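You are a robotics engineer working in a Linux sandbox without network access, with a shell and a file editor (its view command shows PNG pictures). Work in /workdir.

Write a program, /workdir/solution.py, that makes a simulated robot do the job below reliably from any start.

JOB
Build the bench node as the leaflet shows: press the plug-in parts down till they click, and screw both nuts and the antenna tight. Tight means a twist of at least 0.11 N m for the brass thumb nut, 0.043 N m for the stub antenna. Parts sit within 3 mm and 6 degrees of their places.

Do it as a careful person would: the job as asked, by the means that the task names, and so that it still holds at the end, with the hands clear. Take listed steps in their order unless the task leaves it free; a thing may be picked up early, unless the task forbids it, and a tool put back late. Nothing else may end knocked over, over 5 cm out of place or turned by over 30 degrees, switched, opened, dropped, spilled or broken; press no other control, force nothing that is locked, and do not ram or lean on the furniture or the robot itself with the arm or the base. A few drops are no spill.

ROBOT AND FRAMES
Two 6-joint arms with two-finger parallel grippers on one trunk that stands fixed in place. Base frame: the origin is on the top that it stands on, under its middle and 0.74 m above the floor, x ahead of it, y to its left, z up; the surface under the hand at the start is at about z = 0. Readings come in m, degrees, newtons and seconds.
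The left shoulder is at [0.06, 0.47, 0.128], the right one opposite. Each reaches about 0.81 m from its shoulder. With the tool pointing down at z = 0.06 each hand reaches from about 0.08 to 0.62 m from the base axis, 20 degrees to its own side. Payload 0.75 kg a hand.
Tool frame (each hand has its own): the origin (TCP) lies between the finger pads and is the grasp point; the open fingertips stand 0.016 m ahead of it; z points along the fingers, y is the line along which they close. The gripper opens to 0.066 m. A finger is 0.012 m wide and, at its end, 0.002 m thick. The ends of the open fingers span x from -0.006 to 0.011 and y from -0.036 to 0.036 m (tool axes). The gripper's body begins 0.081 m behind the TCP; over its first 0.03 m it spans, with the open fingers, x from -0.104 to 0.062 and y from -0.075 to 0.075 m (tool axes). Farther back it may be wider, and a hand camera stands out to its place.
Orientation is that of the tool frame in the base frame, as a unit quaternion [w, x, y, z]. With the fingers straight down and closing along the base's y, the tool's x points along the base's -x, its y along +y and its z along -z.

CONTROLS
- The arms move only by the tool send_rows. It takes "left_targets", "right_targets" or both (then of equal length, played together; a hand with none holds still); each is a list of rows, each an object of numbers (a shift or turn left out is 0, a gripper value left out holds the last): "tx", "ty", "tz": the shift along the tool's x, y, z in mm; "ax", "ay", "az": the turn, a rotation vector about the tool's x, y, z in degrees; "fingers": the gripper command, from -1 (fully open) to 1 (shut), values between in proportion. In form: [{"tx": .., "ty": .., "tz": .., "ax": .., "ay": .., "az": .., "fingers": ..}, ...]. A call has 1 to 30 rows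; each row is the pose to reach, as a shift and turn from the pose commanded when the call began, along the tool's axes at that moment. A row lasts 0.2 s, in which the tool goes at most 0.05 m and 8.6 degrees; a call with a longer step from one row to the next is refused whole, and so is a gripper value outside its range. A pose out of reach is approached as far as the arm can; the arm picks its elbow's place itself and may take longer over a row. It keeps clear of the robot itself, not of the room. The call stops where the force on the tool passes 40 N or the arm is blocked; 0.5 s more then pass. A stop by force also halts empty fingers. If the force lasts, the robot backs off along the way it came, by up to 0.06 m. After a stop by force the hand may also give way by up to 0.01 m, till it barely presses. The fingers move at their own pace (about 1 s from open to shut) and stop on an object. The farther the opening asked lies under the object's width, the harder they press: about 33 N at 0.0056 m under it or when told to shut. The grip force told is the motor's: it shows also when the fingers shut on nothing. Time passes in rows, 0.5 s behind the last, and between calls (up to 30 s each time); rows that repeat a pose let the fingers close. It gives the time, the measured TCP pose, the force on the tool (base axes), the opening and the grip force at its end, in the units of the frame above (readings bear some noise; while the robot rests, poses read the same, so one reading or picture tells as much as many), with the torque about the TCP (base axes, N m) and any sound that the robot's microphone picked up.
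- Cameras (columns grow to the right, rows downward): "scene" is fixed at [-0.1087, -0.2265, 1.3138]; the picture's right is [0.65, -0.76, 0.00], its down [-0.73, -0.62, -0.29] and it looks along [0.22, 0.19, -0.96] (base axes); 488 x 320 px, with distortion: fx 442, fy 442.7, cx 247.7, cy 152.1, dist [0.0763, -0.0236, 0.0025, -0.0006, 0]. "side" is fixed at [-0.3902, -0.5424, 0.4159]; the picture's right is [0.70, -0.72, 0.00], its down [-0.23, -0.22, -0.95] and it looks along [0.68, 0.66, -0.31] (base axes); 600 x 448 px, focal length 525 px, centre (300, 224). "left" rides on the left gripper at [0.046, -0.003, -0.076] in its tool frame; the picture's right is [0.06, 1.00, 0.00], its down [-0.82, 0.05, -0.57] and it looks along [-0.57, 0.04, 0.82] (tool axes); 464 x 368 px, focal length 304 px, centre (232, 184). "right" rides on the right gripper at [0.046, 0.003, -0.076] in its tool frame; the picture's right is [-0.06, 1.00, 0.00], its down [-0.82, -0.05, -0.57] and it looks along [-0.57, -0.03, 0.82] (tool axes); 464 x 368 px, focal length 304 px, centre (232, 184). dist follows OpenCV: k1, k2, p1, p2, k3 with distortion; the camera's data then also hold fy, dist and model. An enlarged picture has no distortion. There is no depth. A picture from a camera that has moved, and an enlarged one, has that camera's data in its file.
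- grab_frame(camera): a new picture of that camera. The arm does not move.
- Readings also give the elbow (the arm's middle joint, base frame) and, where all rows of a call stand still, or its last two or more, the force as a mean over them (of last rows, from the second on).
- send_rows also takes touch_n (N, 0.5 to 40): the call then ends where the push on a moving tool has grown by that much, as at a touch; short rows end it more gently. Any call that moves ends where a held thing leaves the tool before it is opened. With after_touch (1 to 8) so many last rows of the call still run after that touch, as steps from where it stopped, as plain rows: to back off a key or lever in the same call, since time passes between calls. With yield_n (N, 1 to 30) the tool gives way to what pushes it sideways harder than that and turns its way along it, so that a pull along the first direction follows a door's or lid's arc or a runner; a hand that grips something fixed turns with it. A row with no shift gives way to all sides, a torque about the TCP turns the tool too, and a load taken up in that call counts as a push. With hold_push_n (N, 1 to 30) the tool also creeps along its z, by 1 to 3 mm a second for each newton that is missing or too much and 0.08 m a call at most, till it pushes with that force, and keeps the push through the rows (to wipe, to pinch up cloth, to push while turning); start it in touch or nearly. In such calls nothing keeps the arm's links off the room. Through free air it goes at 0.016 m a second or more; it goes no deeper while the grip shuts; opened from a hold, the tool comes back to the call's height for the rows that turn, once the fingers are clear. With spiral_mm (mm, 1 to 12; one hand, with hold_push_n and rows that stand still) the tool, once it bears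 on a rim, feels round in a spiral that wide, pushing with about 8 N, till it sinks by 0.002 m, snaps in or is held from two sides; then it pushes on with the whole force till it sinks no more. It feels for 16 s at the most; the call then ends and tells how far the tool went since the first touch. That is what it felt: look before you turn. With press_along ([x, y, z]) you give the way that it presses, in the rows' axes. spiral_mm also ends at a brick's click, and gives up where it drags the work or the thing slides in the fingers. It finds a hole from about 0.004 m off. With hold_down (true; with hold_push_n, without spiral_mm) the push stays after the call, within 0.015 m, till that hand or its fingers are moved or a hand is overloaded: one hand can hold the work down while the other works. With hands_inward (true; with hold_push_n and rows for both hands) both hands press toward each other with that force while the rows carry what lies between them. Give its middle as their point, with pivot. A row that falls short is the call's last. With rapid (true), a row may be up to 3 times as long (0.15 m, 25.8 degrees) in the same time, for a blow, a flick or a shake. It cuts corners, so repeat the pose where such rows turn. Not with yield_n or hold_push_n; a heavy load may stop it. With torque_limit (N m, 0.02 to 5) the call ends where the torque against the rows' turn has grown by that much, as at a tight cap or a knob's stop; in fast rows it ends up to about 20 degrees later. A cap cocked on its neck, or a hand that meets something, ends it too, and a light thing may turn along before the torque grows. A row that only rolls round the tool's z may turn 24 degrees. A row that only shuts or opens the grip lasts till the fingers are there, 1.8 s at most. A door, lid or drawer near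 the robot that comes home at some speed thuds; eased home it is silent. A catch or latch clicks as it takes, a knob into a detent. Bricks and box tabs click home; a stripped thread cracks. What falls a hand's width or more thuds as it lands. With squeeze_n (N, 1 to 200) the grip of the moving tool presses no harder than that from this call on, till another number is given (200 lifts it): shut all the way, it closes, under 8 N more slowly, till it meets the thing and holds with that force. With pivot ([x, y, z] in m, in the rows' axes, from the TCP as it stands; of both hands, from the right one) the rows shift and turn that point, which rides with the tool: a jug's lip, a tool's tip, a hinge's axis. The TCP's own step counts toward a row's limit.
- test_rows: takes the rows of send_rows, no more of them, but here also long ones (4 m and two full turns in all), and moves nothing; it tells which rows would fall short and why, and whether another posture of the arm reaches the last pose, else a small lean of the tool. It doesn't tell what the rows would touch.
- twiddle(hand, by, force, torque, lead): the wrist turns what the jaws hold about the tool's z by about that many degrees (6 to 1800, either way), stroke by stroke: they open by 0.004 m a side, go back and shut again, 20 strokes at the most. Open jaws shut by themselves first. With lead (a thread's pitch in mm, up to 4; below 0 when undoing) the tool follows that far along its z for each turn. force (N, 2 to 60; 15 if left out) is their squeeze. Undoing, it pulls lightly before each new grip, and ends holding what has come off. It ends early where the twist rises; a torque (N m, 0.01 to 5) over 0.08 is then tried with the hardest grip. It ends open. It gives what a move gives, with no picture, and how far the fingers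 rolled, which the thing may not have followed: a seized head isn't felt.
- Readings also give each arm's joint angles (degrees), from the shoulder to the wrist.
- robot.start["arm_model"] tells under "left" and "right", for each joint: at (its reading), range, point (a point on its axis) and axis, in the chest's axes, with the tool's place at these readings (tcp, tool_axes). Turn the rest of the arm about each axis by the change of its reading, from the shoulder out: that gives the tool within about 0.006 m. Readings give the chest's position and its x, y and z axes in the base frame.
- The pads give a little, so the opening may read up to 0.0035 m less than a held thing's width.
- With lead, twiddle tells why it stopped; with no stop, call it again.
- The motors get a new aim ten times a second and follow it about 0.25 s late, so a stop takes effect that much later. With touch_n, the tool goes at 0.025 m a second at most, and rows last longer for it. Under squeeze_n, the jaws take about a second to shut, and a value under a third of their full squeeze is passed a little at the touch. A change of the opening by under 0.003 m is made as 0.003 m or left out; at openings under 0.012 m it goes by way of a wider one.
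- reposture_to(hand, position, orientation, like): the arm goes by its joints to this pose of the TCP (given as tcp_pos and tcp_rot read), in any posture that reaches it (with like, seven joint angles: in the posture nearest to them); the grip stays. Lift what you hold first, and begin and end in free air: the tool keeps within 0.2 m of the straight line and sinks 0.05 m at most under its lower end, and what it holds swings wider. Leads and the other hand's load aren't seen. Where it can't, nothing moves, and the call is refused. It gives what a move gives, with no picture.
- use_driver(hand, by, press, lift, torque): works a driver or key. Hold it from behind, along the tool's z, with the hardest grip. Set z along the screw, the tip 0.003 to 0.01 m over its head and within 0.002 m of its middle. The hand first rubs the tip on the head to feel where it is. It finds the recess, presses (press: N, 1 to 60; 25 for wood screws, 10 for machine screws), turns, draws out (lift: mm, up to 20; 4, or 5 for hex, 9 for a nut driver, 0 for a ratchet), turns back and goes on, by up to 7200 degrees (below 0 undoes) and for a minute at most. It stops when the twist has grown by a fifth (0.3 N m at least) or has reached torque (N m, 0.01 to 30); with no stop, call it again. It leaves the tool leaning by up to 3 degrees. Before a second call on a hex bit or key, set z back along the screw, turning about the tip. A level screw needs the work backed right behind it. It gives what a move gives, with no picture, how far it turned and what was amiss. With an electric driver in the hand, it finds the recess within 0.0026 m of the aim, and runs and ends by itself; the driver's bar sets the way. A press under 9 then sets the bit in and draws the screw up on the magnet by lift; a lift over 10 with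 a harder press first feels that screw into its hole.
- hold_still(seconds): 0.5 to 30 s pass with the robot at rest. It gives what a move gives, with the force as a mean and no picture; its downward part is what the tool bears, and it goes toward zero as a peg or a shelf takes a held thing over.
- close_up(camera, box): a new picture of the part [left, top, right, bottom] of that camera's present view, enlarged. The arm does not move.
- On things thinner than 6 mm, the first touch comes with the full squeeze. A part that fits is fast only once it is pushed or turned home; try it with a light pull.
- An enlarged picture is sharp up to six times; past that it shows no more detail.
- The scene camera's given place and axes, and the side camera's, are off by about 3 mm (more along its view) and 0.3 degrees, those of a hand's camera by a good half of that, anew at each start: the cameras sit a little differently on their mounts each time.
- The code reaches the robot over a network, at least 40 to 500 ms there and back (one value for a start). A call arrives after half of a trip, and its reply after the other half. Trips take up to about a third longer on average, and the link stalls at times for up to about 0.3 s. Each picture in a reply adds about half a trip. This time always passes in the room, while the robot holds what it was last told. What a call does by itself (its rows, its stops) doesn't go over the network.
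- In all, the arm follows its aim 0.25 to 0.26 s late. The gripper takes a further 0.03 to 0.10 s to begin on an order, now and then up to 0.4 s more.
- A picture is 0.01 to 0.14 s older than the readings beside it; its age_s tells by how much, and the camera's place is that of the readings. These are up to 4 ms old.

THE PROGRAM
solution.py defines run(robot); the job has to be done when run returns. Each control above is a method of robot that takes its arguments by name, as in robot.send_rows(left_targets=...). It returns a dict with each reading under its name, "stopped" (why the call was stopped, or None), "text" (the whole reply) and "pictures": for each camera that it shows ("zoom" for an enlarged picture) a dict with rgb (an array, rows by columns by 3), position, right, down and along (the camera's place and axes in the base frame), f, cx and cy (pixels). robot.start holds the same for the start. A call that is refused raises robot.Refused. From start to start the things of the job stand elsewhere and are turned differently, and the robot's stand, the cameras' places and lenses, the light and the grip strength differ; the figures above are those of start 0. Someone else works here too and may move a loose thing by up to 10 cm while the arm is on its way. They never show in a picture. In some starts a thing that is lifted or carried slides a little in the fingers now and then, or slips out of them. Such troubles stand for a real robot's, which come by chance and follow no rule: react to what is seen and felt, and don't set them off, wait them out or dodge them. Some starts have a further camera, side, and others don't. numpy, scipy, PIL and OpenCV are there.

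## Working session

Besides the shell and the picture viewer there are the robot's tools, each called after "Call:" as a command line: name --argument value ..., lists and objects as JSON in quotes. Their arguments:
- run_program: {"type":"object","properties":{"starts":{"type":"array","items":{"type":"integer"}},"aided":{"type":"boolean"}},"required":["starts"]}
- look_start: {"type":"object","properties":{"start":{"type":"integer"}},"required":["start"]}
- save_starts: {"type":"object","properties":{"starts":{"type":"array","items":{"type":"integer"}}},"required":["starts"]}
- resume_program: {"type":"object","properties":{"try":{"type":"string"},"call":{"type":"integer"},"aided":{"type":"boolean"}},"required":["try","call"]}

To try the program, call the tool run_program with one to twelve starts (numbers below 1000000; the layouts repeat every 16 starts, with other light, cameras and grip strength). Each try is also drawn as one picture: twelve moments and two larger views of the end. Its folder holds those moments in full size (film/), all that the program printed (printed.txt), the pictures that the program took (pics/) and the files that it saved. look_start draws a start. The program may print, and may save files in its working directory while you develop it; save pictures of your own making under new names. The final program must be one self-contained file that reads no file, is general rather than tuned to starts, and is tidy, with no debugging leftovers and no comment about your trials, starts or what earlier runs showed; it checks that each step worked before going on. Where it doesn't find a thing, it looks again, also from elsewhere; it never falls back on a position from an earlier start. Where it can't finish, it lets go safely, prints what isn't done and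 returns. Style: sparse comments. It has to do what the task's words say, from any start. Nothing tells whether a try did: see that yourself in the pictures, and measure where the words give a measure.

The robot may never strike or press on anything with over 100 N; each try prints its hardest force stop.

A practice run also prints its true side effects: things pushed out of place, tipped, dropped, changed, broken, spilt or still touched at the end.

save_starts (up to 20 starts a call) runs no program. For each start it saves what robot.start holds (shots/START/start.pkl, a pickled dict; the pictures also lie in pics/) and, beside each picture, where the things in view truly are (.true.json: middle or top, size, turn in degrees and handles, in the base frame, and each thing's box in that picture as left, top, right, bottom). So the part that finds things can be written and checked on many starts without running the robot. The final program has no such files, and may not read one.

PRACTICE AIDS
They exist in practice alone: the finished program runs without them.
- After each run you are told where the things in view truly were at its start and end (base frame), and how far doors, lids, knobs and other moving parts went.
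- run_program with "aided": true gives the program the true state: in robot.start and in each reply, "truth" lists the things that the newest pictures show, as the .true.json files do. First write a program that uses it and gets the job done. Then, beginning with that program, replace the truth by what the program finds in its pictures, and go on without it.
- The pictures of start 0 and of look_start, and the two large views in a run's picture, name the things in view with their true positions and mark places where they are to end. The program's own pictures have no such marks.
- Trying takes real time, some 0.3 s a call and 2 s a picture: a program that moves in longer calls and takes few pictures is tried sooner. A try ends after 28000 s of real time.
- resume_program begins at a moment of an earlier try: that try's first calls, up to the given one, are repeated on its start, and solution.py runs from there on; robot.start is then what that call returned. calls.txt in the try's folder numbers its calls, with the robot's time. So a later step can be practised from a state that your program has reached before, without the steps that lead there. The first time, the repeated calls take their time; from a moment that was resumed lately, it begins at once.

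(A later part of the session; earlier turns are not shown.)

```bash
cd /workdir && cat src/a_geom.py src/b_kin.py src/c_shape.py src/d_parts.py
```

```text
"""Builds the bench node. Lengths are in mm, angles in degrees, poses are 4 x 4 matrices."""
import itertools

import cv2
import numpy as np
from scipy.spatial import ConvexHull
from scipy.spatial.transform import Rotation

# ---------------------------------------------------------------- geometry

X, Y, Z = np.eye(3)
DOWN = np.diag([-1.0, 1.0, -1.0])
norm = np.linalg.norm


def unit(v):
    return v / (norm(v, axis=-1, keepdims=True) + 1e-12)


def rot(vector):
    return cv2.Rodrigues(np.radians(np.asarray(vector, float)))[0]


def rotvec(R):
    return np.degrees(Rotation.from_matrix(R[:3, :3]).as_rotvec())


def pose(R=None, p=(0, 0, 0)):
    T = np.eye(4)
    if R is not None:
        T[:3, :3] = R
    T[:3, 3] = p
    return T


def shift(x=0.0, y=0.0, z=0.0):
    return pose(None, (x, y, z))


def turn(vector):
    return pose(rot(vector))


def inv(T):
    return pose(T[:3, :3].T, -T[:3, :3].T @ T[:3, 3])


def apply(T, points):
    return np.asarray(points, float) @ T[:3, :3].T + T[:3, 3]


def angle(a, b):
    return np.degrees(np.arccos(np.clip(unit(a) @ unit(b), -1, 1)))


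def wrap(a):
    return (a + 180.0) % 360.0 - 180.0


def heading(v):
    return np.degrees(np.arctan2(v[1], v[0]))


def swing(a, b):
    """The shortest rotation that takes direction a to direction b."""
    axis = np.cross(a, b)
    if norm(axis) < 1e-9:
        axis = np.cross(a, X if abs(unit(a)[0]) < 0.9 else Y)
    return rot(unit(axis) * angle(a, b))


def blend(A, B, share):
    return pose(rot(rotvec(B[:3, :3] @ A[:3, :3].T) * share) @ A[:3, :3], A[:3, 3] + share * (B[:3, 3] - A[:3, 3]))


def gap(A, B):
    return norm(A[:3, 3] - B[:3, 3]), norm(rotvec(A[:3, :3] @ B[:3, :3].T))


# ---------------------------------------------------------------- kinematics

SIDE = {"left": 1, "right": -1}
JOINT_AXES = np.array([Z, Y, Y, X, Y, X])
LINKS = np.array([[0, 0, 0], [59.55, 0, 300], [200, 0, 0], [100, 0, 0], [104.7, 0, 0], [95, 0, 0]])
FLANGE = np.array([[0, 0, 1], [0, 1, 0], [-1, 0, 0.0]])
# Narrower than the joints' ranges where the arm would meet the robot or stretch its elbow or wrist.
LIMITS = {"left": np.array([[-76, 30], [-90, 70], [12, 150], [-150, 150], [8, 126], [-175, 175.0]]),
          "right": np.array([[-30, 76], [-90, 70], [12, 150], [-150, 150], [8, 126], [-175, 175.0]])}


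def shoulder(side):
    return np.array([60.0, 470.0 * SIDE[side], 128.0])


def chain(side, q):
    """The tool's pose, and a point on and the direction of each joint's axis."""
    p, R, points, axes = shoulder(side), np.eye(3), [], []
    for j in range(6):
        points.append(p)
        axes.append(R @ JOINT_AXES[j])
        R = R @ rot(JOINT_AXES[j] * (q[j] - (90 if j == 2 else 0)))
        p = p + R @ LINKS[j]
    return pose(R @ FLANGE, p), np.array(points), np.array(axes)


def jacobian(side, q, point):
    """The shift of a point that rides on the tool, and the tool's turn, for one degree of each joint."""
    _, points, axes = chain(side, q)
    return np.r_[np.radians(np.cross(axes, point - points)).T, axes.T]


def solve_joints(side, T):
    """Joint angles for a pose or a stack of poses, with the elbow up and the wrist unflipped; NaN out of reach."""
    wrist = T[..., :3, 3] - T[..., :3, 2] * LINKS[4:, 0].sum() - shoulder(side)
    upper, fore, span = norm(LINKS[1]), LINKS[2:4, 0].sum(), norm(wrist, axis=-1)
    span = np.where((span > 60) & (span < upper + fore - 0.1), span, np.nan)
    crook = np.arctan2(LINKS[1, 0], LINKS[1, 2])
    swivel = np.arctan2(wrist[..., 1], wrist[..., 0])
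    lift = np.arccos(wrist[..., 2] / span) - np.arccos((upper ** 2 + span ** 2 - fore ** 2) / (2 * upper * span)) - crook
    bend = np.pi + crook - np.arccos((upper ** 2 + fore ** 2 - span ** 2) / (2 * upper * fore))
    c, s, cp, sp = np.cos(swivel), np.sin(swivel), np.sin(lift + bend), -np.cos(lift + bend)
    forearm = np.stack([c * cp, s * cp, -sp, -s, c, 0 * c, c * sp, s * sp, cp], -1).reshape(c.shape + (3, 3))
    M = forearm @ T[..., :3, :3] @ FLANGE.T
    return np.degrees(np.stack([swivel, lift, bend, np.arctan2(M[..., 1, 0], -M[..., 2, 0]),
                                np.arccos(np.clip(M[..., 0, 0], -1, 1)), np.arctan2(M[..., 0, 1], M[..., 0, 2])], -1))


def joint_room(side, q):
    """How far each joint is from its nearer limit."""
    return np.nan_to_num(np.minimum(q - LIMITS[side][:, 0], LIMITS[side][:, 1] - q), nan=-99)


# ---------------------------------------------------------------- shapes

# Colour under the light that gives the bench its own, and how far that colour can be trusted.
PAINTS = {
    "bench": ((100, 135, 172), 1.0), "metal": ((205, 207, 208), 0.2), "white": ((225, 225, 220), 0.6),
    "black": ((38, 38, 40), 0.9), "grey": ((135, 138, 145), 0.6), "brass": ((190, 155, 45), 0.8),
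    "pcb": ((48, 125, 62), 0.9), "navy": ((42, 46, 84), 0.8), "red": ((195, 45, 50), 1.0),
    "orange": ((225, 112, 45), 1.0), "green": ((45, 160, 100), 1.0), "hole": ((60, 70, 80), 0.0),
    "slate": ((78, 78, 82), 0.8), "finger": ((25, 25, 25), 0.9),
}
PAINT = {name: i for i, name in enumerate(PAINTS)}
COLOUR = np.array([c for c, _ in PAINTS.values()], np.float32)
TRUST = np.array([t for _, t in PAINTS.values()])


class Solid:
    """A convex piece. Only edges with weight are matched in pictures."""

    def __init__(self, points, paint, fillet=0.0, weight=1.0):
        hull = ConvexHull(np.asarray(points, float))
        self.paint, self.corners = PAINT[paint], hull.points[hull.vertices]
        normals = hull.equations[:, :3]
        self.planes = hull.equations[np.unique(hull.equations.round(5) + 0.0, axis=0, return_index=True)[1]]
        i, k = np.nonzero(hull.neighbors > np.arange(len(normals))[:, None])
        j = hull.neighbors[i, k]
        ends = [hull.points[hull.simplices[i, (k + n) % 3]] for n in (1, 2)]
        edges = np.c_[ends[0], ends[1], normals[i], normals[j], np.tile([fillet, weight], (len(i), 1))]
        keep = ((normals[i] * normals[j]).sum(1) < 0.9999) & (norm(ends[0] - ends[1], axis=1) > 0.1)
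        if np.ptp(self.corners, axis=0).min() < 0.1:
            thin = np.ptp(self.corners, axis=0).argmin()
            keep &= ends[0][:, thin] > self.corners[:, thin].mean()
        self.edges = edges[keep & (weight > 0)]

    def moved(self, T):
        other = object.__new__(Solid)
        R = T[:3, :3]
        other.paint, other.corners = self.paint, apply(T, self.corners)
        normals = self.planes[:, :3] @ R.T
        other.planes = np.c_[normals, self.planes[:, 3] - normals @ T[:3, 3]]
        e = self.edges
        other.edges = np.c_[apply(T, e[:, :3]), apply(T, e[:, 3:6]), e[:, 6:9] @ R.T, e[:, 9:12] @ R.T, e[:, 12:]]
        return other


def moved(solids, T):
    return [s.moved(T) for s in solids]


def corners(solids):
    return np.concatenate([s.corners for s in solids])


def layer(outline, z):
    return [(x, y, z) for x, y in outline]


def rect(x, y, sx, sy):
    return [(x + i * sx / 2, y + j * sy / 2) for i, j in ((-1, -1), (1, -1), (1, 1), (-1, 1))]


def circle(x, y, r, n=24):
    r *= 1 + 3.3 / n ** 2
    return [(x + r * np.cos(a), y + r * np.sin(a)) for a in np.arange(n) * 2 * np.pi / n]


def prism(outline, z0, z1, paint, **kw):
    return Solid(layer(outline, z0) + layer(outline, z1), paint, **kw)


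def box(x, y, sx, sy, z0, z1, paint, **kw):
    return prism(rect(x, y, sx, sy), z0, z1, paint, **kw)


def lathe(x, y, profile, paint, **kw):
    return Solid([p for r, z in profile for p in layer(circle(x, y, r), z)], paint, **kw)


def rod(x, y, r, z0, z1, paint, **kw):
    return lathe(x, y, [(r, z0), (r, z1)], paint, **kw)


def decal(outline, z, paint, **kw):
    return prism(outline, z, z + 0.02, paint, **kw)


def socket(x, y, sx, sy, wall, lead, z0, z1, paint):
    """Four walls with a lead-in round an opening of sx by sy."""
    rings = [(rect(x, y, sx + 2 * grow, sy + 2 * grow), z)
             for grow, z in ((0, z0), (0, z1 - lead), (lead, z1), (wall, z1), (wall, z0))]
    return [Solid([(*ring[k % 4], z) for ring, z in rings for k in (i, i + 1)], paint) for i in range(4)]


def cast(solids, eye, rays):
    """Where rays from the eye first meet the solids: distance (in ray lengths), paint, normal, solid."""
    depth, paint = np.full(len(rays), np.inf), np.zeros(len(rays), int)
    normal, which = np.zeros((len(rays), 3)), np.full(len(rays), -1)
    if not len(rays):
        return depth, paint, normal, which
    frame = swing(unit(rays).mean(0), Z)
    seen = rays @ frame.T
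    u, v = seen[:, 0] / seen[:, 2], seen[:, 1] / seen[:, 2]
    for n, solid in enumerate(solids):
        c = (solid.corners - eye) @ frame.T
        if c[:, 2].min() > 1:
            (u0, v0), (u1, v1) = (c[:, :2] / c[:, 2:]).min(0), (c[:, :2] / c[:, 2:]).max(0)
            near = np.flatnonzero((u >= u0) & (u <= u1) & (v >= v0) & (v <= v1))
        else:
            near = np.arange(len(rays))
        if not len(near):
            continue
        slope = rays[near] @ solid.planes[:, :3].T + 1e-12
        t = -(solid.planes[:, :3] @ eye + solid.planes[:, 3]) / slope
        entries = np.where(slope < 0, t, -np.inf)
        face = entries.argmax(1)
        enter = entries[np.arange(len(near)), face]
        hit = (enter < np.where(slope > 0, t, np.inf).min(1)) & (enter > 0) & (enter < depth[near])
        at = near[hit]
        depth[at], paint[at], normal[at], which[at] = enter[hit], solid.paint, solid.planes[face[hit], :3], n
    return depth, paint, normal, which


def outline(solids, eye, pixel, others=(), spacing=5.0):
    """Points on the edges that show from the eye, with their direction, weight and the paints beside them."""
    e = np.concatenate([s.edges for s in solids])
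    facing = [(e[:, k:k + 3] * (eye - e[:, :3])).sum(1) > 0 for k in (6, 9)]
    rim = facing[0] != facing[1]
    keep = rim | (facing[0] & ((e[:, 6:9] * e[:, 9:12]).sum(1) < 0.87))
    e, rim = e[keep], rim[keep]
    along = e[:, 3:6] - e[:, :3]
    length = norm(np.cross(along, unit(e[:, :3] - eye)), axis=1) / (pixel * spacing)
    count = np.maximum(np.round(length), 1).astype(int)
    k = np.repeat(np.arange(len(e)), count)
    share = (np.arange(len(k)) - np.repeat(np.cumsum(count) - count, count) + 0.5) / count[k]
    points, along, e, rim = e[k, :3] + along[k] * share[:, None], unit(along[k]), e[k], rim[k]
    weight = e[:, 13] * np.minimum(length / count, 1.3)[k]
    across = unit(np.cross(points - eye, along))
    mitre = e[:, 6:9] + e[:, 9:12]
    flip = np.where((across * mitre).sum(1) < 0, -1, 1)[:, None]
    across, along = across * flip, along * flip
    probes = np.r_[points - across * pixel * 0.6, points + across * pixel * 0.6]
    depth, paint, normal, which = cast(list(solids) + list(others), eye, probes - eye)
    n = len(points)
    depth = (np.minimum(depth, 9.0) - 1) * norm(probes - eye, axis=1)
    shown = np.minimum(depth[:n], depth[n:]) > -0.5 - 2.5 * pixel
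    contrast = paint[:n] != paint[n:]
    shaded = ((normal[:n] * normal[n:]).sum(1) < 0.87) | (np.abs(depth[:n] - depth[n:]) > 1 + 5 * pixel)
    fillet = e[:, 12:13]
    points = points + fillet * (np.where(rim[:, None], across, unit(mitre))
                                - mitre / (1 + (e[:, 6:9] * e[:, 9:12]).sum(1))[:, None])
    weight = weight * np.where(contrast, 1.0, np.where(fillet[:, 0] > 0, 0.3, 0.5))
    keep = shown & (contrast | shaded) & (which[:n] < len(solids))
    return points[keep], across[keep], weight[keep], paint[:n][keep], paint[n:][keep]


# ---------------------------------------------------------------- the hand and the parts

PAD = np.array([3.0, 0.0, 11.0])
WIDEST = 66.0


def finger_section(z):
    """The span of a finger along the tool's x and, from the opening outward, along its y."""
    back = max(16 - z, 0)
    return (-1.4 - 0.36 * back, 8.5 + 0.218 * back), (0.099 * back, min(1.5 + 0.372 * back, 26))


def finger_solids(width):
    wedge = [(x, y, z) for z in (16, -42) for x, y in itertools.product(*finger_section(z))]
    root = [(x, y, z) for x, z in ((-22, -42), (23, -42), (29, -52), (29, -64), (-27, -64)) for y in (5.5, 27)]
    return [Solid((np.array(points) + Y * width / 2) * [1, side, 1], "finger", weight=weight)
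            for points, weight in ((wedge, 1), (root, 0)) for side in (1, -1)]


def finger_points(width):
    points = []
    for z in (16, 13, 9, 5, 0, -6, -13, -21, -30, -41, -53):
        xs, ys = finger_section(z)
        points += [(x, side * (y + width / 2), z) for x in np.linspace(*xs, 3 if z > -9 else 5)
                   for y in ys for side in (1, -1)]
    return np.array(points)


def block_points(x0, x1, y, z0, z1):
    spans = [np.linspace(a, b, int((b - a) / 26) + 2) for a, b in ((x0, x1), (-y, y), (z0, z1))]
    return np.array(list(itertools.product(*spans)))


BODY = np.r_[block_points(-24, 24, 75, -96, -71), block_points(-104, -60, 25, -117, -92),
             block_points(-122, -97, 25, -140, -115), block_points(35, 58, 10, -95, -74),
             block_points(-36, 36, 36, -150, -150), block_points(-45, 45, 45, -230, -190)]


def spins(n):
    return [turn(Z * 360.0 * k / n) for k in range(n)]


class Kind:
    """A kind of thing: its shape, the ways it can lie, and the ways the fingers can take it.

    lies: turns from upright, each with what it costs to put the thing down so (None: never).
    pinches: a point for the pads' middle, the line along which they close, the width there and a cost."""

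    def __init__(self, name, paint, solids, symmetry=None, lies=(), pinches=(), pad=PAD):
        self.name, self.paint, self.solids, self.pad = name, PAINT[paint], solids, pad
        self.symmetry = np.array(symmetry or [np.eye(4)])
        self.round = len(self.symmetry) > 12
        points = corners(solids)
        self.hull = points[ConvexHull(points).vertices]
        self.middle = (points.min(0) + points.max(0)) / 2
        self.radius = norm(self.hull - self.middle, axis=1).max()
        self.lies = [(rot(vector), cost) for vector, cost in lies or [(0 * Z, 0)]]
        self.grips = [grip for pinch in pinches for grip in self.grips_at(*pinch)]

    def grips_at(self, point, axis, width, cost):
        fingers = finger_points(width + 1.5)
        for side, lean, back in itertools.product((1, -1), range(-180, 180, 15), (0, 2.5)):
            along = rot(axis * lean) @ -Z
            R = np.c_[np.cross(axis * side, along), axis * side, along]
            G = pose(R, point - R @ self.pad - back * along)
            points = apply(G, fingers)
            if not any(((points @ s.planes[:, :3].T + s.planes[:, 3]).max(1) < 0.4).any() for s in self.solids):
                yield Grip(G, np.array(point, float), width, cost + 0.15 * back)

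    def resting(self, R, x, y, level=0.0):
        """The pose turned by R whose middle is over x, y and that stands on the given level."""
        p = np.array([x, y, 0.0]) - R @ self.middle
        return pose(R, (p[0], p[1], level - (self.hull @ R[2]).min()))


class Grip:
    """The tool's pose in the thing's frame."""

    def __init__(self, G, point, width, cost):
        self.G, self.point, self.width, self.cost = G, point, width, cost


THICK, BOSS, STUD = 1.6, 11.0, 43.0
STUDS = ((-45, -22), (13, -22))
SIDES = [(Y * 90, 0.3), (Y * -90, 0.3), (X * 90, 0.4), (X * -90, 0.4), (X * 180, 0.3)]


def make_chassis():
    solids = [box(0, 0, 136, 80, 0, 3, "metal"), box(0, 0, 122, 67, 3, 5.7, "metal", weight=0.5),
              box(-59.6, 0, 2.4, 67, 5.7, 29, "metal", fillet=0.3), box(59, 0, 4, 67, 5.7, 11, "metal", weight=0.5),
              box(45, 0, 4.6, 52, 5.7, 11, "metal", weight=0.5)]
    for x, y in STUDS:
        solids += [rod(x, v, 4.8, 5.7, BOSS, "metal", weight=0.5) for v in (y, -y)]
        solids += [lathe(x, y, [(2.2, BOSS), (2.2, STUD - 1), (1.5, STUD)], "metal"),
                   lathe(x, -y, [(2.2, BOSS), (2.2, 14), (0.9, 16)], "metal", weight=0.3)]
    return Kind("chassis", "metal", solids, pinches=[((-59.6, 0, 15), X, 2.4, 0)])


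def make_computer():
    solids = [box(0, 0, 104, 58, -THICK, 0, "pcb"), box(-16, -2, 14, 14, 0, 1.6, "metal"),
              box(42.8, -18, 19.7, 15.6, 0, 13.3, "metal"), box(43.5, 1, 18.3, 13.7, 0, 15.4, "metal"),
              box(43.5, 19, 18.3, 13.7, 0, 15.4, "metal"), box(13.8, -0.4, 9.4, 9.4, 0, 1.3, "slate", weight=0.5),
              decal(rect(-16, 21, 37, 7), 0, "black", weight=0)]
    solids += [decal(circle(x, v, 3), 0, "hole") for x, y in STUDS for v in (y, -y)]
    solids += socket(-16, -2, 28.7, 20.6, 1.9, 0.8, 0, 4.6, "black") + socket(-16, 21, 37, 7, 1.9, 0.9, 0, 9, "black")
    return Kind("computer board", "pcb", solids, pinches=[((3, 0, 0), Y, 58, 0)])


def make_controller():
    solids = [box(0, 0, 104, 58, -THICK, 0, "navy"), box(-16, 21, 36.1, 6, -18.8, -THICK, "black"),
              box(-45, 20, 7.8, 7.8, 0, 4.6, "brass"), rod(-45, 20, 2.1, 4.6, 12, "brass")]
    solids += [decal(circle(x, y, 3), 0, "hole") for x, y in STUDS]
    solids += socket(-15, 5, 26.5, 20.5, 2.25, 1, 0, 5, "grey") + socket(19, 13, 12.4, 20.4, 1.9, 1, 0, 5.1, "red")
    solids += socket(44, 13, 9.4, 20.5, 1.85, 1, 0, 7, "green") + socket(44, -15, 9.4, 15.4, 1.85, 1, 0, 7, "orange")
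    return Kind("controller board", "navy", solids, lies=[(X * 21, 0), (0 * Z, None)],
                pinches=[((-15, 5, 5.7), Y, 25, 0), ((-15, 5, 5.7), X, 31, 0.3)])


def make_plug(name, paint, poles):
    length = 1.6 + 5 * poles

    def tongue(less):
        a, b = 4.45 - less, length / 2 - 0.9 - less
        return [(-a, -b), (a, -b), (a, b - 3), (a - 3, b), (-a, b)]

    solids = [box(0, 0, 12, length, 7.4, 22, paint, fillet=0.5),
              Solid(layer(tongue(0.85), 0) + layer(tongue(0), 1.2) + layer(tongue(0), 7.4), paint)]
    for y in (np.arange(poles) - (poles - 1) / 2) * 4.95:
        solids += [box(6.01, y, 0.02, 3.35, 9.4, 15.3, "black"), decal(circle(0, y, 1.7, 8), 22, "grey", weight=0.4)]
    return Kind(name, paint, solids, lies=[(0 * Z, 0)] + SIDES,
                pinches=[((0, 0, 15), Y, length, 0), ((0, 0, 15), X, 12, 0)])


def make_fan():
    solids = [box(0, 0, 36, 36, 5.5, 19, "black", fillet=0.3), box(0, 0, 26, 20, 0, 5.5, "black"),
              decal(circle(0, 0, 6.2), 19.02, "white", weight=0.5),
              decal([(17.4, 17.4), (9.9, 17.4), (17.4, 9.9)], 19, "white"),
              decal(circle(0, 0, 14.65, 16), 18.99, "finger", weight=0.5)]
    return Kind("fan", "black", solids, lies=[(0 * Z, 0)] + SIDES,
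                pinches=[((0, 0, 13), Y, 36, 0), ((0, 0, 13), X, 36, 0)])


def make_radio():
    solids = [box(0, 0, 16, 24, 5.2, 17.3, "red", fillet=0.6), box(0, -3.3, 13, 14.5, 17.3, 19, "metal"),
              box(0, 0, 11.8, 19.8, 0, 5.2, "black")]
    return Kind("radio", "red", solids, lies=[(0 * Z, 0)] + SIDES,
                pinches=[((0, 0, 12.5), Y, 24, 0), ((0, 0, 12.5), X, 16, 0)])


def make_cooler():
    solids = [box(0, 0, 28, 20, 0, 4, "metal")] + [box((i - 3.5) * 3.8, 0, 1.4, 20, 4, 16, "metal") for i in range(8)]
    return Kind("cooler", "metal", solids, spins(2), [(0 * Z, 0), (Y * 90, 0.4), (X * 90, 0.3), (X * 180, 0.3)],
                [((0, 0, 10), Y, 20, 0), ((0, 0, 10), X, 28, 0)])


def make_spacer():
    solids = [rod(0, 0, 6, 0, 20, "white")] + [decal(circle(0, 0, 2.65), z, "hole") for z in (-0.02, 20)]
    return Kind("spacer", "white", solids, spins(18) + [shift(z=20) @ turn(X * 180) @ S for S in spins(18)],
                [(0 * Z, 0), (Y * 90, None)], [((0, 0, 10), Y, 12, 0)])


def make_nut():
    solids = [rod(0, 0, 10, 7.3, 15, "brass"), rod(0, 0, 5.3, 0, 7.3, "brass")]
    solids += [decal(circle(0, 0, 2.65), z, "black") for z in (-0.02, 15)]
    return Kind("nut", "brass", solids, spins(18), [(0 * Z, 0), (Y * 90, 1.5), (X * 180, 0.3), (Y * 57, None)],
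                [((0, 0, 10), Y, 20, 0)], PAD * Z)


def make_antenna():
    solids = [rod(0, 0, 6, 0, 7.9, "brass"), lathe(0, 0, [(6, 7.9), (4.75, 46.1), (3.2, 49)], "black")]
    return Kind("antenna", "black", solids, spins(18), [(0 * Z, 0.5), (Y * 91.5, 1.0)],
                [((0, 0, 27), Y, 10.8, 0)], PAD * Z)


CHASSIS, COMPUTER, CONTROLLER, COOLER = make_chassis(), make_computer(), make_controller(), make_cooler()
ORANGE, GREEN = make_plug("three-pole plug", "orange", 3), make_plug("four-pole plug", "green", 4)
FAN, RADIO, SPACER, NUT, ANTENNA = make_fan(), make_radio(), make_spacer(), make_nut(), make_antenna()
REST = Kind("board rest", "slate", [box(0, 0, 102, 48, 0, 4, "slate")]
            + [box(x, 0, 8, 48, 4, 22, "slate") for x in (-44, 44)], spins(2))
PEGS = Kind("peg block", "slate", [box(0, 0, 192, 40, 0, 8, "slate")]
            + [rod(x, 0, 2, 8, 16, "metal", weight=0.3) for x in (-78, -39, 0, 39, 78)], spins(2))


class Step:
    """A part's seat on a base, how far it goes in from the rim, and the push or twist that makes it fast."""

    def __init__(self, kind, base, place, depth, click=False, twist=0.0):
        self.kind, self.base, self.seat, self.depth = kind, base, shift(*place), depth
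        self.click, self.twist = click, twist


LOWER, UPPER = BOSS + THICK, BOSS + 2 * THICK + 20
STEPS = [Step(COMPUTER, CHASSIS, (0, 0, LOWER), STUD - BOSS),
         Step(COOLER, COMPUTER, (-16, -2, 1.6), 3, click=True),
         *[Step(SPACER, CHASSIS, (x, y, LOWER), STUD - LOWER) for x, y in STUDS],
         Step(CONTROLLER, CHASSIS, (0, 0, UPPER), STUD - UPPER + THICK, click=True),
         *[Step(NUT, CHASSIS, (x, y, UPPER), STUD - UPPER, twist=0.11) for x, y in STUDS],
         Step(ORANGE, CONTROLLER, (44, -15, 0), 7, click=True),
         Step(GREEN, CONTROLLER, (44, 13, 0), 7, click=True),
         Step(RADIO, CONTROLLER, (19, 13, 0), 5, click=True),
         Step(FAN, CONTROLLER, (-15, 5, 0), 5, click=True),
         Step(ANTENNA, CONTROLLER, (-45, 20, 4.6), 7.4, twist=0.043)]
```

```bash
cd /workdir && cat src/e_vision.py src/f_arm.py
```

```text
# ---------------------------------------------------------------- pictures

def tone(rgb):
    return np.log(rgb + np.float32(30))


def hue(toned):
    """Two colour differences and the brightness."""
    return np.stack([toned[..., 0] - toned[..., 1], toned[..., 2] - toned[..., 1], toned.mean(-1)], -1)


class View:
    """A picture without distortion, balanced so that the bench has its own colour."""

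    def __init__(self, picture, T, bench, blockers=()):
        self.T, self.blockers = T, list(blockers)
        self.f, self.centre = picture["f"], np.array([picture["cx"], picture["cy"]]) - 0.5
        self.rgb = np.asarray(picture["rgb"], np.float32)
        self.size = np.array(self.rgb.shape[1::-1])
        self.balance(bench)

    def balance(self, bench):
        few = self.rgb[::4, ::4].reshape(-1, 3)
        for width in (0.12, 0.07):
            off = hue(tone(few)) - hue(tone(np.asarray(bench, np.float32)))
            near = (norm(off[:, :2], axis=1) < width) & (np.abs(off[:, 2]) < 0.35)
            if near.mean() > 0.12:
                bench = np.median(few[near], axis=0)
        self.bench = bench
        self.image = tone(self.rgb * (COLOUR[0] / bench).astype(np.float32))
        self.blurred = {}

    def blur(self, sigma):
        if sigma not in self.blurred:
            self.blurred[sigma] = cv2.GaussianBlur(self.image, (0, 0), sigma)
        return self.blurred[sigma]

    def project(self, points):
        q = apply(inv(self.T), points)
        return q[..., :2] / np.maximum(q[..., 2:], 1) * self.f + self.centre

    def rays(self, pixels):
        u = (np.asarray(pixels, float) - self.centre) / self.f
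        return np.concatenate([u, np.ones_like(u[..., :1])], -1) @ self.T[:3, :3].T

    def onto(self, pixels, z):
        rays = self.rays(pixels)
        return self.T[:3, 3] + rays * ((z - self.T[2, 3]) / rays[..., 2:])

    def inside(self, pixels, margin=0):
        return ((pixels >= margin) & (pixels <= self.size - 1 - margin)).all(-1)

    def pixel(self, point):
        return max(apply(inv(self.T), point)[2], 10) / self.f

    def free(self, scale=1.0):
        """1 where the fingers don't hide the scene."""
        mask = np.ones(np.round(self.size[::-1] * scale).astype(int), np.float32)
        for solid in self.blockers:
            polygon = cv2.convexHull(np.round(self.project(solid.corners) * scale).astype(np.int32))
            cv2.fillConvexPoly(mask, polygon, 0.0)
        return cv2.erode(mask, np.ones((5, 5)))

    def edges(self, solids, T, others=(), spacing=5.0, blocked=True):
        """The outline of solids at T that lies in the picture; others may hide it."""
        pixel = self.pixel(apply(T, corners(solids).mean(0)))
        others = moved(self.blockers * blocked + list(others), inv(T))
        points, across, *rest = outline(solids, apply(inv(T), self.T[:3, 3]), pixel, others, spacing)
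        at = self.project(apply(T, points))
        normal = unit(self.project(apply(T, points + 0.1 * across)) - at)
        keep = self.inside(at, 3)
        return [a[keep] for a in (points, at, normal, *rest)]

    def steps(self, at, normal, near, far, reach):
        """The three clearest colour steps within reach across each point: where they lie and how clear they are."""
        stride = max(1.0, round(reach / 8))
        s = np.arange(-np.ceil(reach / stride) - 2, np.ceil(reach / stride) + 3) * stride
        image, along = self.blur(0.7 * stride), normal[:, ::-1] * [-1, 1]
        profile = 0
        for k in (-1.5, 0, 1.5):
            u = ((at + k * along)[:, None] + s[:, None] * normal[:, None]).astype(np.float32)
            profile = profile + cv2.remap(image, u[..., 0], u[..., 1], cv2.INTER_LINEAR, None, cv2.BORDER_REPLICATE)
        slope = (profile[:, 2:] - profile[:, :-2]) / 3
        size = norm(slope, axis=2)
        expected = tone(COLOUR[far]) - tone(COLOUR[near])
        trust = (np.minimum(TRUST[near], TRUST[far]) * np.minimum(norm(expected, axis=1) / 0.7, 1))[:, None]
        size *= 1 - trust * np.clip(0.55 - (unit(slope) * unit(expected)[:, None]).sum(2), 0, 0.85)
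        a, b, c = size[:, :-2], size[:, 1:-1], size[:, 2:]
        peaks = np.where((b > a) & (b >= c), b, 0)
        best = np.argsort(-peaks, axis=1)[:, :3]
        fine = s[2:-2] + stride * np.clip(0.5 * (a - c) / np.minimum(a - 2 * b + c, -1e-6), -0.5, 0.5)
        height = np.take_along_axis(peaks, best, 1)
        clear = height ** 2 / (height ** 2 + 0.11 ** 2) * np.sqrt(height / (height[:, :1] + 1e-6))
        return np.take_along_axis(fine, best, 1), clear


class Fit:
    """A pose, the share of its outline that the pictures bear out, that outline's length and the pose's spread."""

    def __init__(self, T, support=0.0, length=0.0, spread=None):
        self.T, self.support, self.length, self.score = T, support, length, 0.0
        self.spread = np.eye(6) * 1e4 if spread is None else spread


def fit(views, solids, T, reaches=(10, 5, 3), others=(), loose=(30, 30, 30, 20, 20, 20), axes=None, prior=None):
    """Pull the outline onto the pictures' edges. loose is the doubt about the prior: shifts and turns along axes."""
    prior = T if prior is None else prior
    axes = np.kron(np.eye(2), np.eye(3) if axes is None else axes[:3, :3])
    stiff = axes @ np.diag(1.0 / np.square(np.array(loose, float))) @ axes.T
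    result = Fit(T)
    for reach in reaches:
        found = []
        for view in views:
            points, at, normal, weight, near, far = view.edges(solids, T, others, max(4.0, reach * 0.7))
            if len(points):
                found.append((view, points, at, normal, weight, *view.steps(at, normal, near, far, reach)))
        if sum(len(f[1]) for f in found) < 8:
            return Fit(T)
        for width in np.maximum(reach * np.array([0.7, 0.5, 0.35, 0.25]), 0.9):
            H = stiff.copy()
            g = -stiff @ np.r_[T[:3, 3] - prior[:3, 3], rotvec(T[:3, :3] @ prior[:3, :3].T)]
            held = total = length = 0.0
            for view, points, at, normal, weight, offsets, clear in found:
                P = apply(T, points)
                now = view.project(P)
                miss = offsets - ((now - at) * normal).sum(1)[:, None]
                merit = clear / (1 + (miss / width) ** 2) ** 2
                pick = merit.argmax(1)[:, None]
                miss, merit = np.take_along_axis(miss, pick, 1)[:, 0], np.take_along_axis(merit, pick, 1)[:, 0]
                depth = apply(inv(view.T), P)[:, 2:]
                pull = np.c_[normal * view.f, -(normal * (now - view.centre)).sum(1)] / depth @ view.T[:3, :3].T
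                J = np.c_[pull, np.radians(np.cross(P - T[:3, 3], pull))]
                w = weight * merit / (1.5 + (0.15 * view.f / depth[:, 0]) ** 2)
                H += (J.T * w) @ J
                g += (J.T * w) @ miss
                slack = 1.3 + 0.12 * view.f / depth[:, 0]
                held += (weight * np.take_along_axis(clear, pick, 1)[:, 0] * (np.abs(miss) < slack)).sum()
                total += weight.sum()
                length += (weight * depth[:, 0]).sum() / view.f * max(4.0, reach * 0.7)
            step = np.linalg.solve(H, g)
            T = pose(rot(step[3:]) @ T[:3, :3], T[:3, 3] + step[:3])
            result = Fit(T, held / total, length, np.linalg.inv(H))
    return result


def likeness(toned):
    """For each paint, how well each pixel matches it, from 0 to 1."""
    h = hue(toned)
    maps = []
    for name, colour in zip(PAINTS, COLOUR):
        best = 0
        shades = {"bench": (0.6, 0.8, 1.0, 1.2), "black": (0.4, 1, 1.7), "finger": (0.4, 1.0),
                  "metal": (0.45, 0.65, 0.9, 1.25), "white": (0.6, 0.85, 1.1)}.get(name, (0.45, 0.7, 1.0, 1.3))
        for shade in shades:
            for glare in (0,) if name in ("bench", "finger") else (0, 25):
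                off = h - hue(tone(colour * np.float32(shade) + np.float32(glare)))
                width = 0.075 if name == "bench" else 0.09 + 0.13 * norm(hue(tone(colour))[:2])
                best = np.maximum(best, np.exp(-0.5 * ((off[..., 0] ** 2 + off[..., 1] ** 2) / np.float32(width ** 2)
                                                       + (off[..., 2] / 0.2) ** 2)))
        maps.append(best)
    return np.array(maps, np.float32)


class Finder:
    """Slides rendered guesses over a reduced cut of a picture and scores their edges and colours."""

    def __init__(self, view, point, radius, reach, pixel):
        self.view, self.scale = view, min(1.0, view.pixel(point) / pixel)
        self.reach = int(np.ceil(reach / view.pixel(point) * self.scale))
        half = int(1.5 * radius / view.pixel(point) * self.scale) + self.reach + 4
        self.corner = np.round((view.project(point) + 0.5) * self.scale).astype(int) - half
        small = cv2.resize(view.image, None, fx=self.scale, fy=self.scale, interpolation=cv2.INTER_AREA)
        cut = np.c_[np.eye(2), -self.corner]
        smooth = cv2.GaussianBlur(cv2.warpAffine(small, cut, (2 * half, 2 * half), borderMode=cv2.BORDER_REPLICATE), (0, 0), 0.7)
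        gx, gy = (cv2.Sobel(smooth, cv2.CV_32F, *d, scale=0.25) for d in ((1, 0), (0, 1)))
        maps = []
        for a in np.arange(8) * np.pi / 8:
            c, s = np.float32(np.cos(a)), np.float32(np.sin(a))
            edge = np.maximum(norm(c * gx + s * gy, axis=2) - norm(c * gy - s * gx, axis=2), 0)
            edge = edge ** 2 / (edge ** 2 + 0.12 ** 2)
            maps.append(0.5 * (edge + cv2.dilate(edge, np.ones((3, 3)))) - 0.3)
        like = likeness(smooth)
        floor = np.array([0.15 if t > 0.5 else 0.45 for t in TRUST], np.float32)[:, None, None]
        colour = like * (1 - 0.6 * like[0]) - floor * like[0] - 0.35 * (1 - like) * (TRUST > 0.5)[:, None, None]
        colour[PAINT["hole"]] = 0
        self.maps = (np.concatenate([np.array(maps), colour]) * cv2.warpAffine(view.free(self.scale), cut, (2 * half, 2 * half)))
        self.maps = self.maps.astype(np.float32)

    def template(self, solids, T):
        view, spacing = self.view, 2.5 / self.scale
        eye, pixel = apply(inv(T), view.T[:3, 3]), view.pixel(T[:3, 3])
        points, across, weight, _, _ = outline(solids, eye, pixel, (), spacing)
        at = view.project(apply(T, points))
        normal = view.project(apply(T, points + 0.1 * across)) - at
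        bins = np.round(np.arctan2(normal[:, 1], normal[:, 0]) * 8 / np.pi).astype(int) % 8
        low, high = at.min(0), at.max(0)
        step = max(spacing * 0.7, np.sqrt(np.prod(high - low) / 200))
        grid = np.stack(np.meshgrid(*(np.arange(a + step / 2, b + 1, step) for a, b in zip(low, high))), -1).reshape(-1, 2)
        _, paint, _, which = cast(solids, eye, view.rays(grid) @ T[:3, :3])
        hit = which >= 0
        at = np.round((np.r_[at, grid[hit]] + 0.5) * self.scale - 0.5).astype(int) - self.corner - self.reach
        weight = np.r_[weight, np.full(hit.sum(), 0.8 * weight.sum() / max(hit.sum(), 1))]
        return np.r_[bins, 8 + paint[hit]], np.clip(at, 0, self.maps.shape[1] - 2 * self.reach - 1), weight / weight.sum()

    def slide(self, solids, T):
        """The best score of the guess T within reach, and the guess moved there at the same height."""
        layers, at, weight = self.template(solids, T)
        windows = np.lib.stride_tricks.sliding_window_view(self.maps, (2 * self.reach + 1,) * 2, (1, 2))
        score = np.tensordot(weight.astype(np.float32), windows[layers, at[:, 1], at[:, 0]], 1)
        y, x = np.unravel_index(score.argmax(), score.shape)
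        middle = apply(T, corners(solids).mean(0))
        there = self.view.onto(self.view.project(middle) + (np.array([x, y]) - self.reach) / self.scale, middle[2])
        return score.max(), shift(*(there - middle)) @ T


def refine(views, kind, T, doubt, loose, others=(), axes=None, prior=None):
    """Fit a pose that may be off by about doubt (mm). Turns are about the thing's middle."""
    first = np.clip(doubt / min(view.pixel(T[:3, 3]) for view in views), 3.5, 30)
    reaches = np.r_[np.geomspace(first, 3, 2 + int(first > 7) + int(first > 15)), 3]
    centre = shift(*kind.middle)
    result = fit(views, moved(kind.solids, inv(centre)), T @ centre, reaches, others, loose, axes,
                 None if prior is None else prior @ centre)
    result.T = result.T @ inv(centre)
    return result


def search(view, kind, guesses, reach, loose, others=(), tries=3):
    """The best fit among the guesses, each slid within reach; its merit joins colours and edges."""
    pixel = np.clip(kind.radius / 28, 0.5, 1.8)
    finder = Finder(view, apply(guesses[0], kind.middle), kind.radius, reach, pixel)
    scored = sorted((finder.slide(kind.solids, T) for T in guesses), key=lambda entry: -entry[0])
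    fits = []
    for score, T in scored[:tries]:
        if not fits or score > scored[0][0] - 0.1:
            fits.append(refine([view], kind, T, 2.5 * pixel, loose, others))
            fits[-1].score = score
    return max(fits, key=lambda f: f.score + f.support)


# ---------------------------------------------------------------- arms

STIFFNESS = np.radians([130.0, 280.0, 230.0, 40.0, 100.0, 12.0])
CENTRE = np.array([280.0, 0.0, 60.0])
SHOULDER = np.eye(6)[1]


class Trouble(Exception):
    """A move or a check went wrong; the step is taken up again."""


class Friction:
    """How far the joints trail their aims, learnt by a Kalman filter.

    Its state: the error of the commanded pose as it is reckoned, each joint's sag and each joint's dead band."""

    def __init__(self, side):
        self.side, self.state = side, np.r_[np.zeros(12), np.ones(6)]
        self.spread = np.diag(np.r_[np.zeros(6), 0.05, 0.3, 0.15, 0.1, 0.1, 0.05, 0.4, 0.2, [0.4] * 4] ** 2)
        self.doubt(4, 0.5)

    def doubt(self, mm, degrees):
        self.spread[:6], self.spread[:, :6] = 0, 0
        self.spread[:6, :6] = np.diag(np.repeat([mm, degrees], 3) ** 2)

    def model(self, q):
        reach = norm((chain(self.side, q)[1][4] - shoulder(self.side))[:2])
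        return (np.array([0, -0.0018 * reach, -0.25, 0, 0, 0]),
                np.array([0.09, 0.35 + 0.0016 * reach, 0.22, 0.12, 0.1, 0.1]))

    def lead(self, q, way):
        sag, band = self.model(q)
        return sag + self.state[6:12] + way * band * np.clip(self.state[12:], 0.3, 2.5)

    def learn(self, q, way, trailed, distance):
        """Take in a move that ended in free air. Returns the correction of the commanded pose."""
        drift = np.array([0.3, 1, 1, 0.7, 0.7, 0.3]) * (0.02 + 0.004 * distance)
        self.spread[6:12, 6:12] += np.diag(drift ** 2)
        H = np.c_[-np.linalg.pinv(jacobian(self.side, q, CENTRE)), np.eye(6), np.diag(way * self.model(q)[1])][way != 0]
        noise = np.diag(np.array([0.07, 0.13, 0.13, 0.11, 0.13, 0.11])[way != 0] ** 2) * (1 + min(distance, 20) / 10)
        gain = self.spread @ H.T @ np.linalg.inv(H @ self.spread @ H.T + noise)
        self.state += gain @ np.clip(trailed - self.lead(q, way), -1.5, 1.5)[way != 0]
        self.spread -= gain @ H @ self.spread
        error, self.state[:6] = self.state[:6].copy(), 0
        return pose(rot(error[3:]), CENTRE + error[:3]) @ shift(*-CENTRE)


class Arm:
    """One arm and its camera. Poses are true ones: the joints' readings corrected by their offsets."""

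    def __init__(self, robot, side):
        self.robot, self.side = robot, side
        self.offsets, self.lean, self.friction = np.zeros(6), np.zeros(3), Friction(side)
        self.read(robot.start)
        self.sent = chain(side, self.q)[0]
        self.camera = robot.start["pictures"][side]
        u, _, vt = np.linalg.svd(np.c_[self.camera["right"], self.camera["down"], self.camera["along"]])
        self.eye = inv(self.sent) @ pose(u @ vt, np.array(self.camera["position"]) * 1000)
        self.bench, self.load, self.hold = COLOUR[0], None, None

    def read(self, reply):
        """The joint readings are coarse; the tool's reading refines them."""
        w, x, y, z = reply[self.side + "_tcp_rot"]
        told = pose(Rotation.from_quat([x, y, z, w]).as_matrix(), np.array(reply[self.side + "_tcp_pos"]) * 1000)
        q = np.delete(reply[self.side + "_joint angles"], 2) * np.where(JOINT_AXES[:, 1], 1, -SIDE[self.side])
        T, weight = chain(self.side, q)[0], np.repeat([1 / 0.12, 1 / 0.05], 3)
        J = jacobian(self.side, q, T[:3, 3]) * weight[:, None]
        miss = np.r_[told[:3, 3] - T[:3, 3], rotvec(told @ inv(T))] * weight
        self.q = q + np.linalg.solve(J.T @ J + np.eye(6) / 0.03 ** 2, J.T @ miss)
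        self.width = reply[self.side + "_grip_width"] * 1000
        self.force = np.array(reply.get(self.side + "_mean force", reply[self.side + "_force"]))
        self.reply = reply

    def pose_at(self, q):
        return chain(self.side, q + self.offsets)[0]

    @property
    def pose(self):
        return self.pose_at(self.q)

    @property
    def aim(self):
        aim = solve_joints(self.side, self.sent)
        return self.q if np.isnan(aim).any() else aim

    def joints(self, T):
        return solve_joints(self.side, T) - self.offsets

    def room(self, T):
        return joint_room(self.side, self.joints(T)).min(-1)

    def lose_track(self, mm, degrees):
        self.sent = chain(self.side, self.q)[0]
        self.friction.doubt(mm, degrees)

    def send(self, aims, opening=None, **options):
        """Play joint aims as rows. Returns the replies' text."""
        poses, text = [], ""
        for aim in aims:
            last, T = poses[-1] if poses else self.sent, chain(self.side, aim)[0]
            n = int(np.ceil(max(np.array(gap(last, T)) / (44, 7.8)) + 1e-6))
            poses += [blend(last, T, (i + 1) / n) for i in range(n)]
        for first in range(0, len(poses), 30):
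            rows = [inv(self.sent) @ T for T in poses[first:first + 30]]
            rows = [dict(zip(("tx", "ty", "tz", "ax", "ay", "az"), map(float, np.r_[D[:3, 3], rotvec(D)]))) for D in rows]
            if opening is not None:
                rows = [dict(row, fingers=float(np.clip(1 - 2 * opening / WIDEST, -1, 1))) for row in rows]
            self.read(self.robot.send_rows(**{self.side + "_targets": rows}, **options))
            self.sent, text = poses[first:first + 30][-1], text + self.reply["text"]
            if self.reply["stopped"] or "out of reach" in self.reply["text"]:
                self.lose_track(4, 0.5)
                raise Trouble(self.reply["stopped"] or "a pose was out of reach")
        return text

    def follow(self, path, opening=None, free=True):
        """Go along joint postures, leading each joint by as much as its friction holds it back."""
        if np.isnan(path).any():
            raise Trouble("a pose was out of reach")
        start = q = self.q
        centre, band = self.friction.lead(q, 0), self.friction.lead(q, 1) - self.friction.lead(q, 0)
        way, aims = 0.6 * np.clip((self.aim - q - centre) / band, -1, 1), []
        before = path[-2] if len(path) > 1 else q
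        ease = (0.55, 0.85) if np.abs(path[-1] - before).max() > 0.6 else ()
        for goal in [*path[:-1], *(before + share * (path[-1] - before) for share in ease), path[-1]]:
            going = np.abs(goal - q) > 0.035
            turned = going & (np.sign(goal - q) * way < 0.3)
            way = np.where(going, np.sign(goal - q), way)
            if turned[1] and not aims:
                aims.append(q + self.friction.lead(q, 0.6 * way))
            q = np.where(going, goal, q)
            aims.append(q + self.friction.lead(q, way))
        text = self.send(aims + aims[-1:], opening)
        if free:
            way = np.where(np.abs(way) == 1, way, 0)
            self.sent = self.friction.learn(self.q, way, aims[-1] - self.q, np.abs(self.q - start).max()) @ self.sent
        trace(self, start, path[-1], way)  #D
        return text

    def line(self, T, stride=12.0):
        here = self.pose
        n = int(np.ceil(max(np.array(gap(here, T)) / (stride, 6.0)) + 1e-6))
        return self.joints(np.array([blend(here, T, (i + 1) / n) for i in range(n)]))

    def move(self, T, stride=12.0, opening=None, free=True):
        return self.follow(self.line(T, stride), opening, free)

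    def miss(self, T, point=PAD):
        return apply(T, point) - apply(self.pose, point)

    def lever(self, point):
        """How a point on the tool moves for one degree of each joint."""
        return jacobian(self.side, self.q + self.offsets, apply(self.pose, point))[:3]

    def poise(self, T, point, height, within, tries=10):
        """Hover at about that height, where a dip of the shoulder alone brings the point to its place at T.

        The joints stick and slip, so only the first three correct, and only as far as is needed."""
        for n in range(tries + 1):
            J, miss = self.lever(point), self.miss(T, point)
            aside = miss - J[:, 1] * miss[2] / J[2, 1]
            goal = self.joints(T) + SHOULDER * height / J[2, 1]
            askew = gap(self.pose, self.pose_at(goal))[1]
            level = -1.2 < -miss[2] - height < 1.8
            note("   poise", n, aside[:2], -miss[2], askew)  #D
            if n == tries or (level and askew < 0.7 and norm(aside) < within * (1 + 0.08 * n)):
                return norm(aside)
            if askew < 0.7 and norm(aside) < 3:
                step = np.linalg.solve(J[:, :3], aside + J[:, 1] / J[2, 1] * (miss[2] + height))
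                step *= norm(J[:2, :3], axis=0) * np.abs(step) > 0.55 * within
                rise = -miss[2] + J[2, 2] * step[2] - height
                step[1] = 0 if -0.7 < rise < 1.2 else -rise / J[2, 1]
                goal = self.q + np.r_[step, 0, 0, 0]
            self.follow([goal])

    def dip(self, depth, point=PAD, free=False):
        """Lower a point on the tool by the shoulder alone."""
        step, n = SHOULDER * -depth / self.lever(point)[2, 1], int(abs(depth) / 2) + 1
        return self.follow([self.q + step * (i + 1) / n for i in range(n)], free=free)

    def fingers(self, opening):
        return self.send([self.aim], opening)

    def push(self, force, point, rows=4):
        """Press down at a point on the tool with the joints' springs, so that no force goes sideways."""
        give = np.degrees(self.lever(point)[2]) / 1000 * -force / STIFFNESS
        start, goal = self.aim, self.q + self.friction.lead(self.q, 0.5 * np.sign(give) * SHOULDER) + give
        return self.send([start + (goal - start) * min((i + 1) / rows, 1) for i in range(rows + 2)])

    def snap(self, box):
        """A picture of a part of the camera's view, with the joints' readings and the opening that go with it."""
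        return self.robot.close_up(camera=self.side, box=[float(v) for v in box])["pictures"]["zoom"], self.q, self.width

    def view(self, picture, q, width):
        tool = self.pose_at(q)
        load = moved(self.load.kind.solids, self.hold) if self.load else []
        view = View(picture, tool @ self.eye, self.bench, moved(finger_solids(width) + load, tool))
        self.bench = view.bench
        return view

    def box_round(self, points, margin):
        """The part of the camera's view that shows the points and a margin round them."""
        seen = apply(inv(self.pose @ self.eye), points)
        depth, size = np.maximum(seen[:, 2:], 20), np.array(self.camera["rgb"].shape[1::-1])
        at = seen[:, :2] / depth * self.camera["f"] + (self.camera["cx"], self.camera["cy"])
        low, high = (np.clip(f(at + sign * margin * self.camera["f"] / depth, axis=0), 0, size)
                     for f, sign in ((np.min, -1), (np.max, 1)))
        span = size * np.clip(((high - low) / size).max(), 0.17, 1)
        corner = np.clip((low + high - span) / 2, 0, size - span)
        return np.r_[corner, corner + span]

    def look(self, points, margin):
        return self.view(*self.snap(self.box_round(points, margin)))
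```

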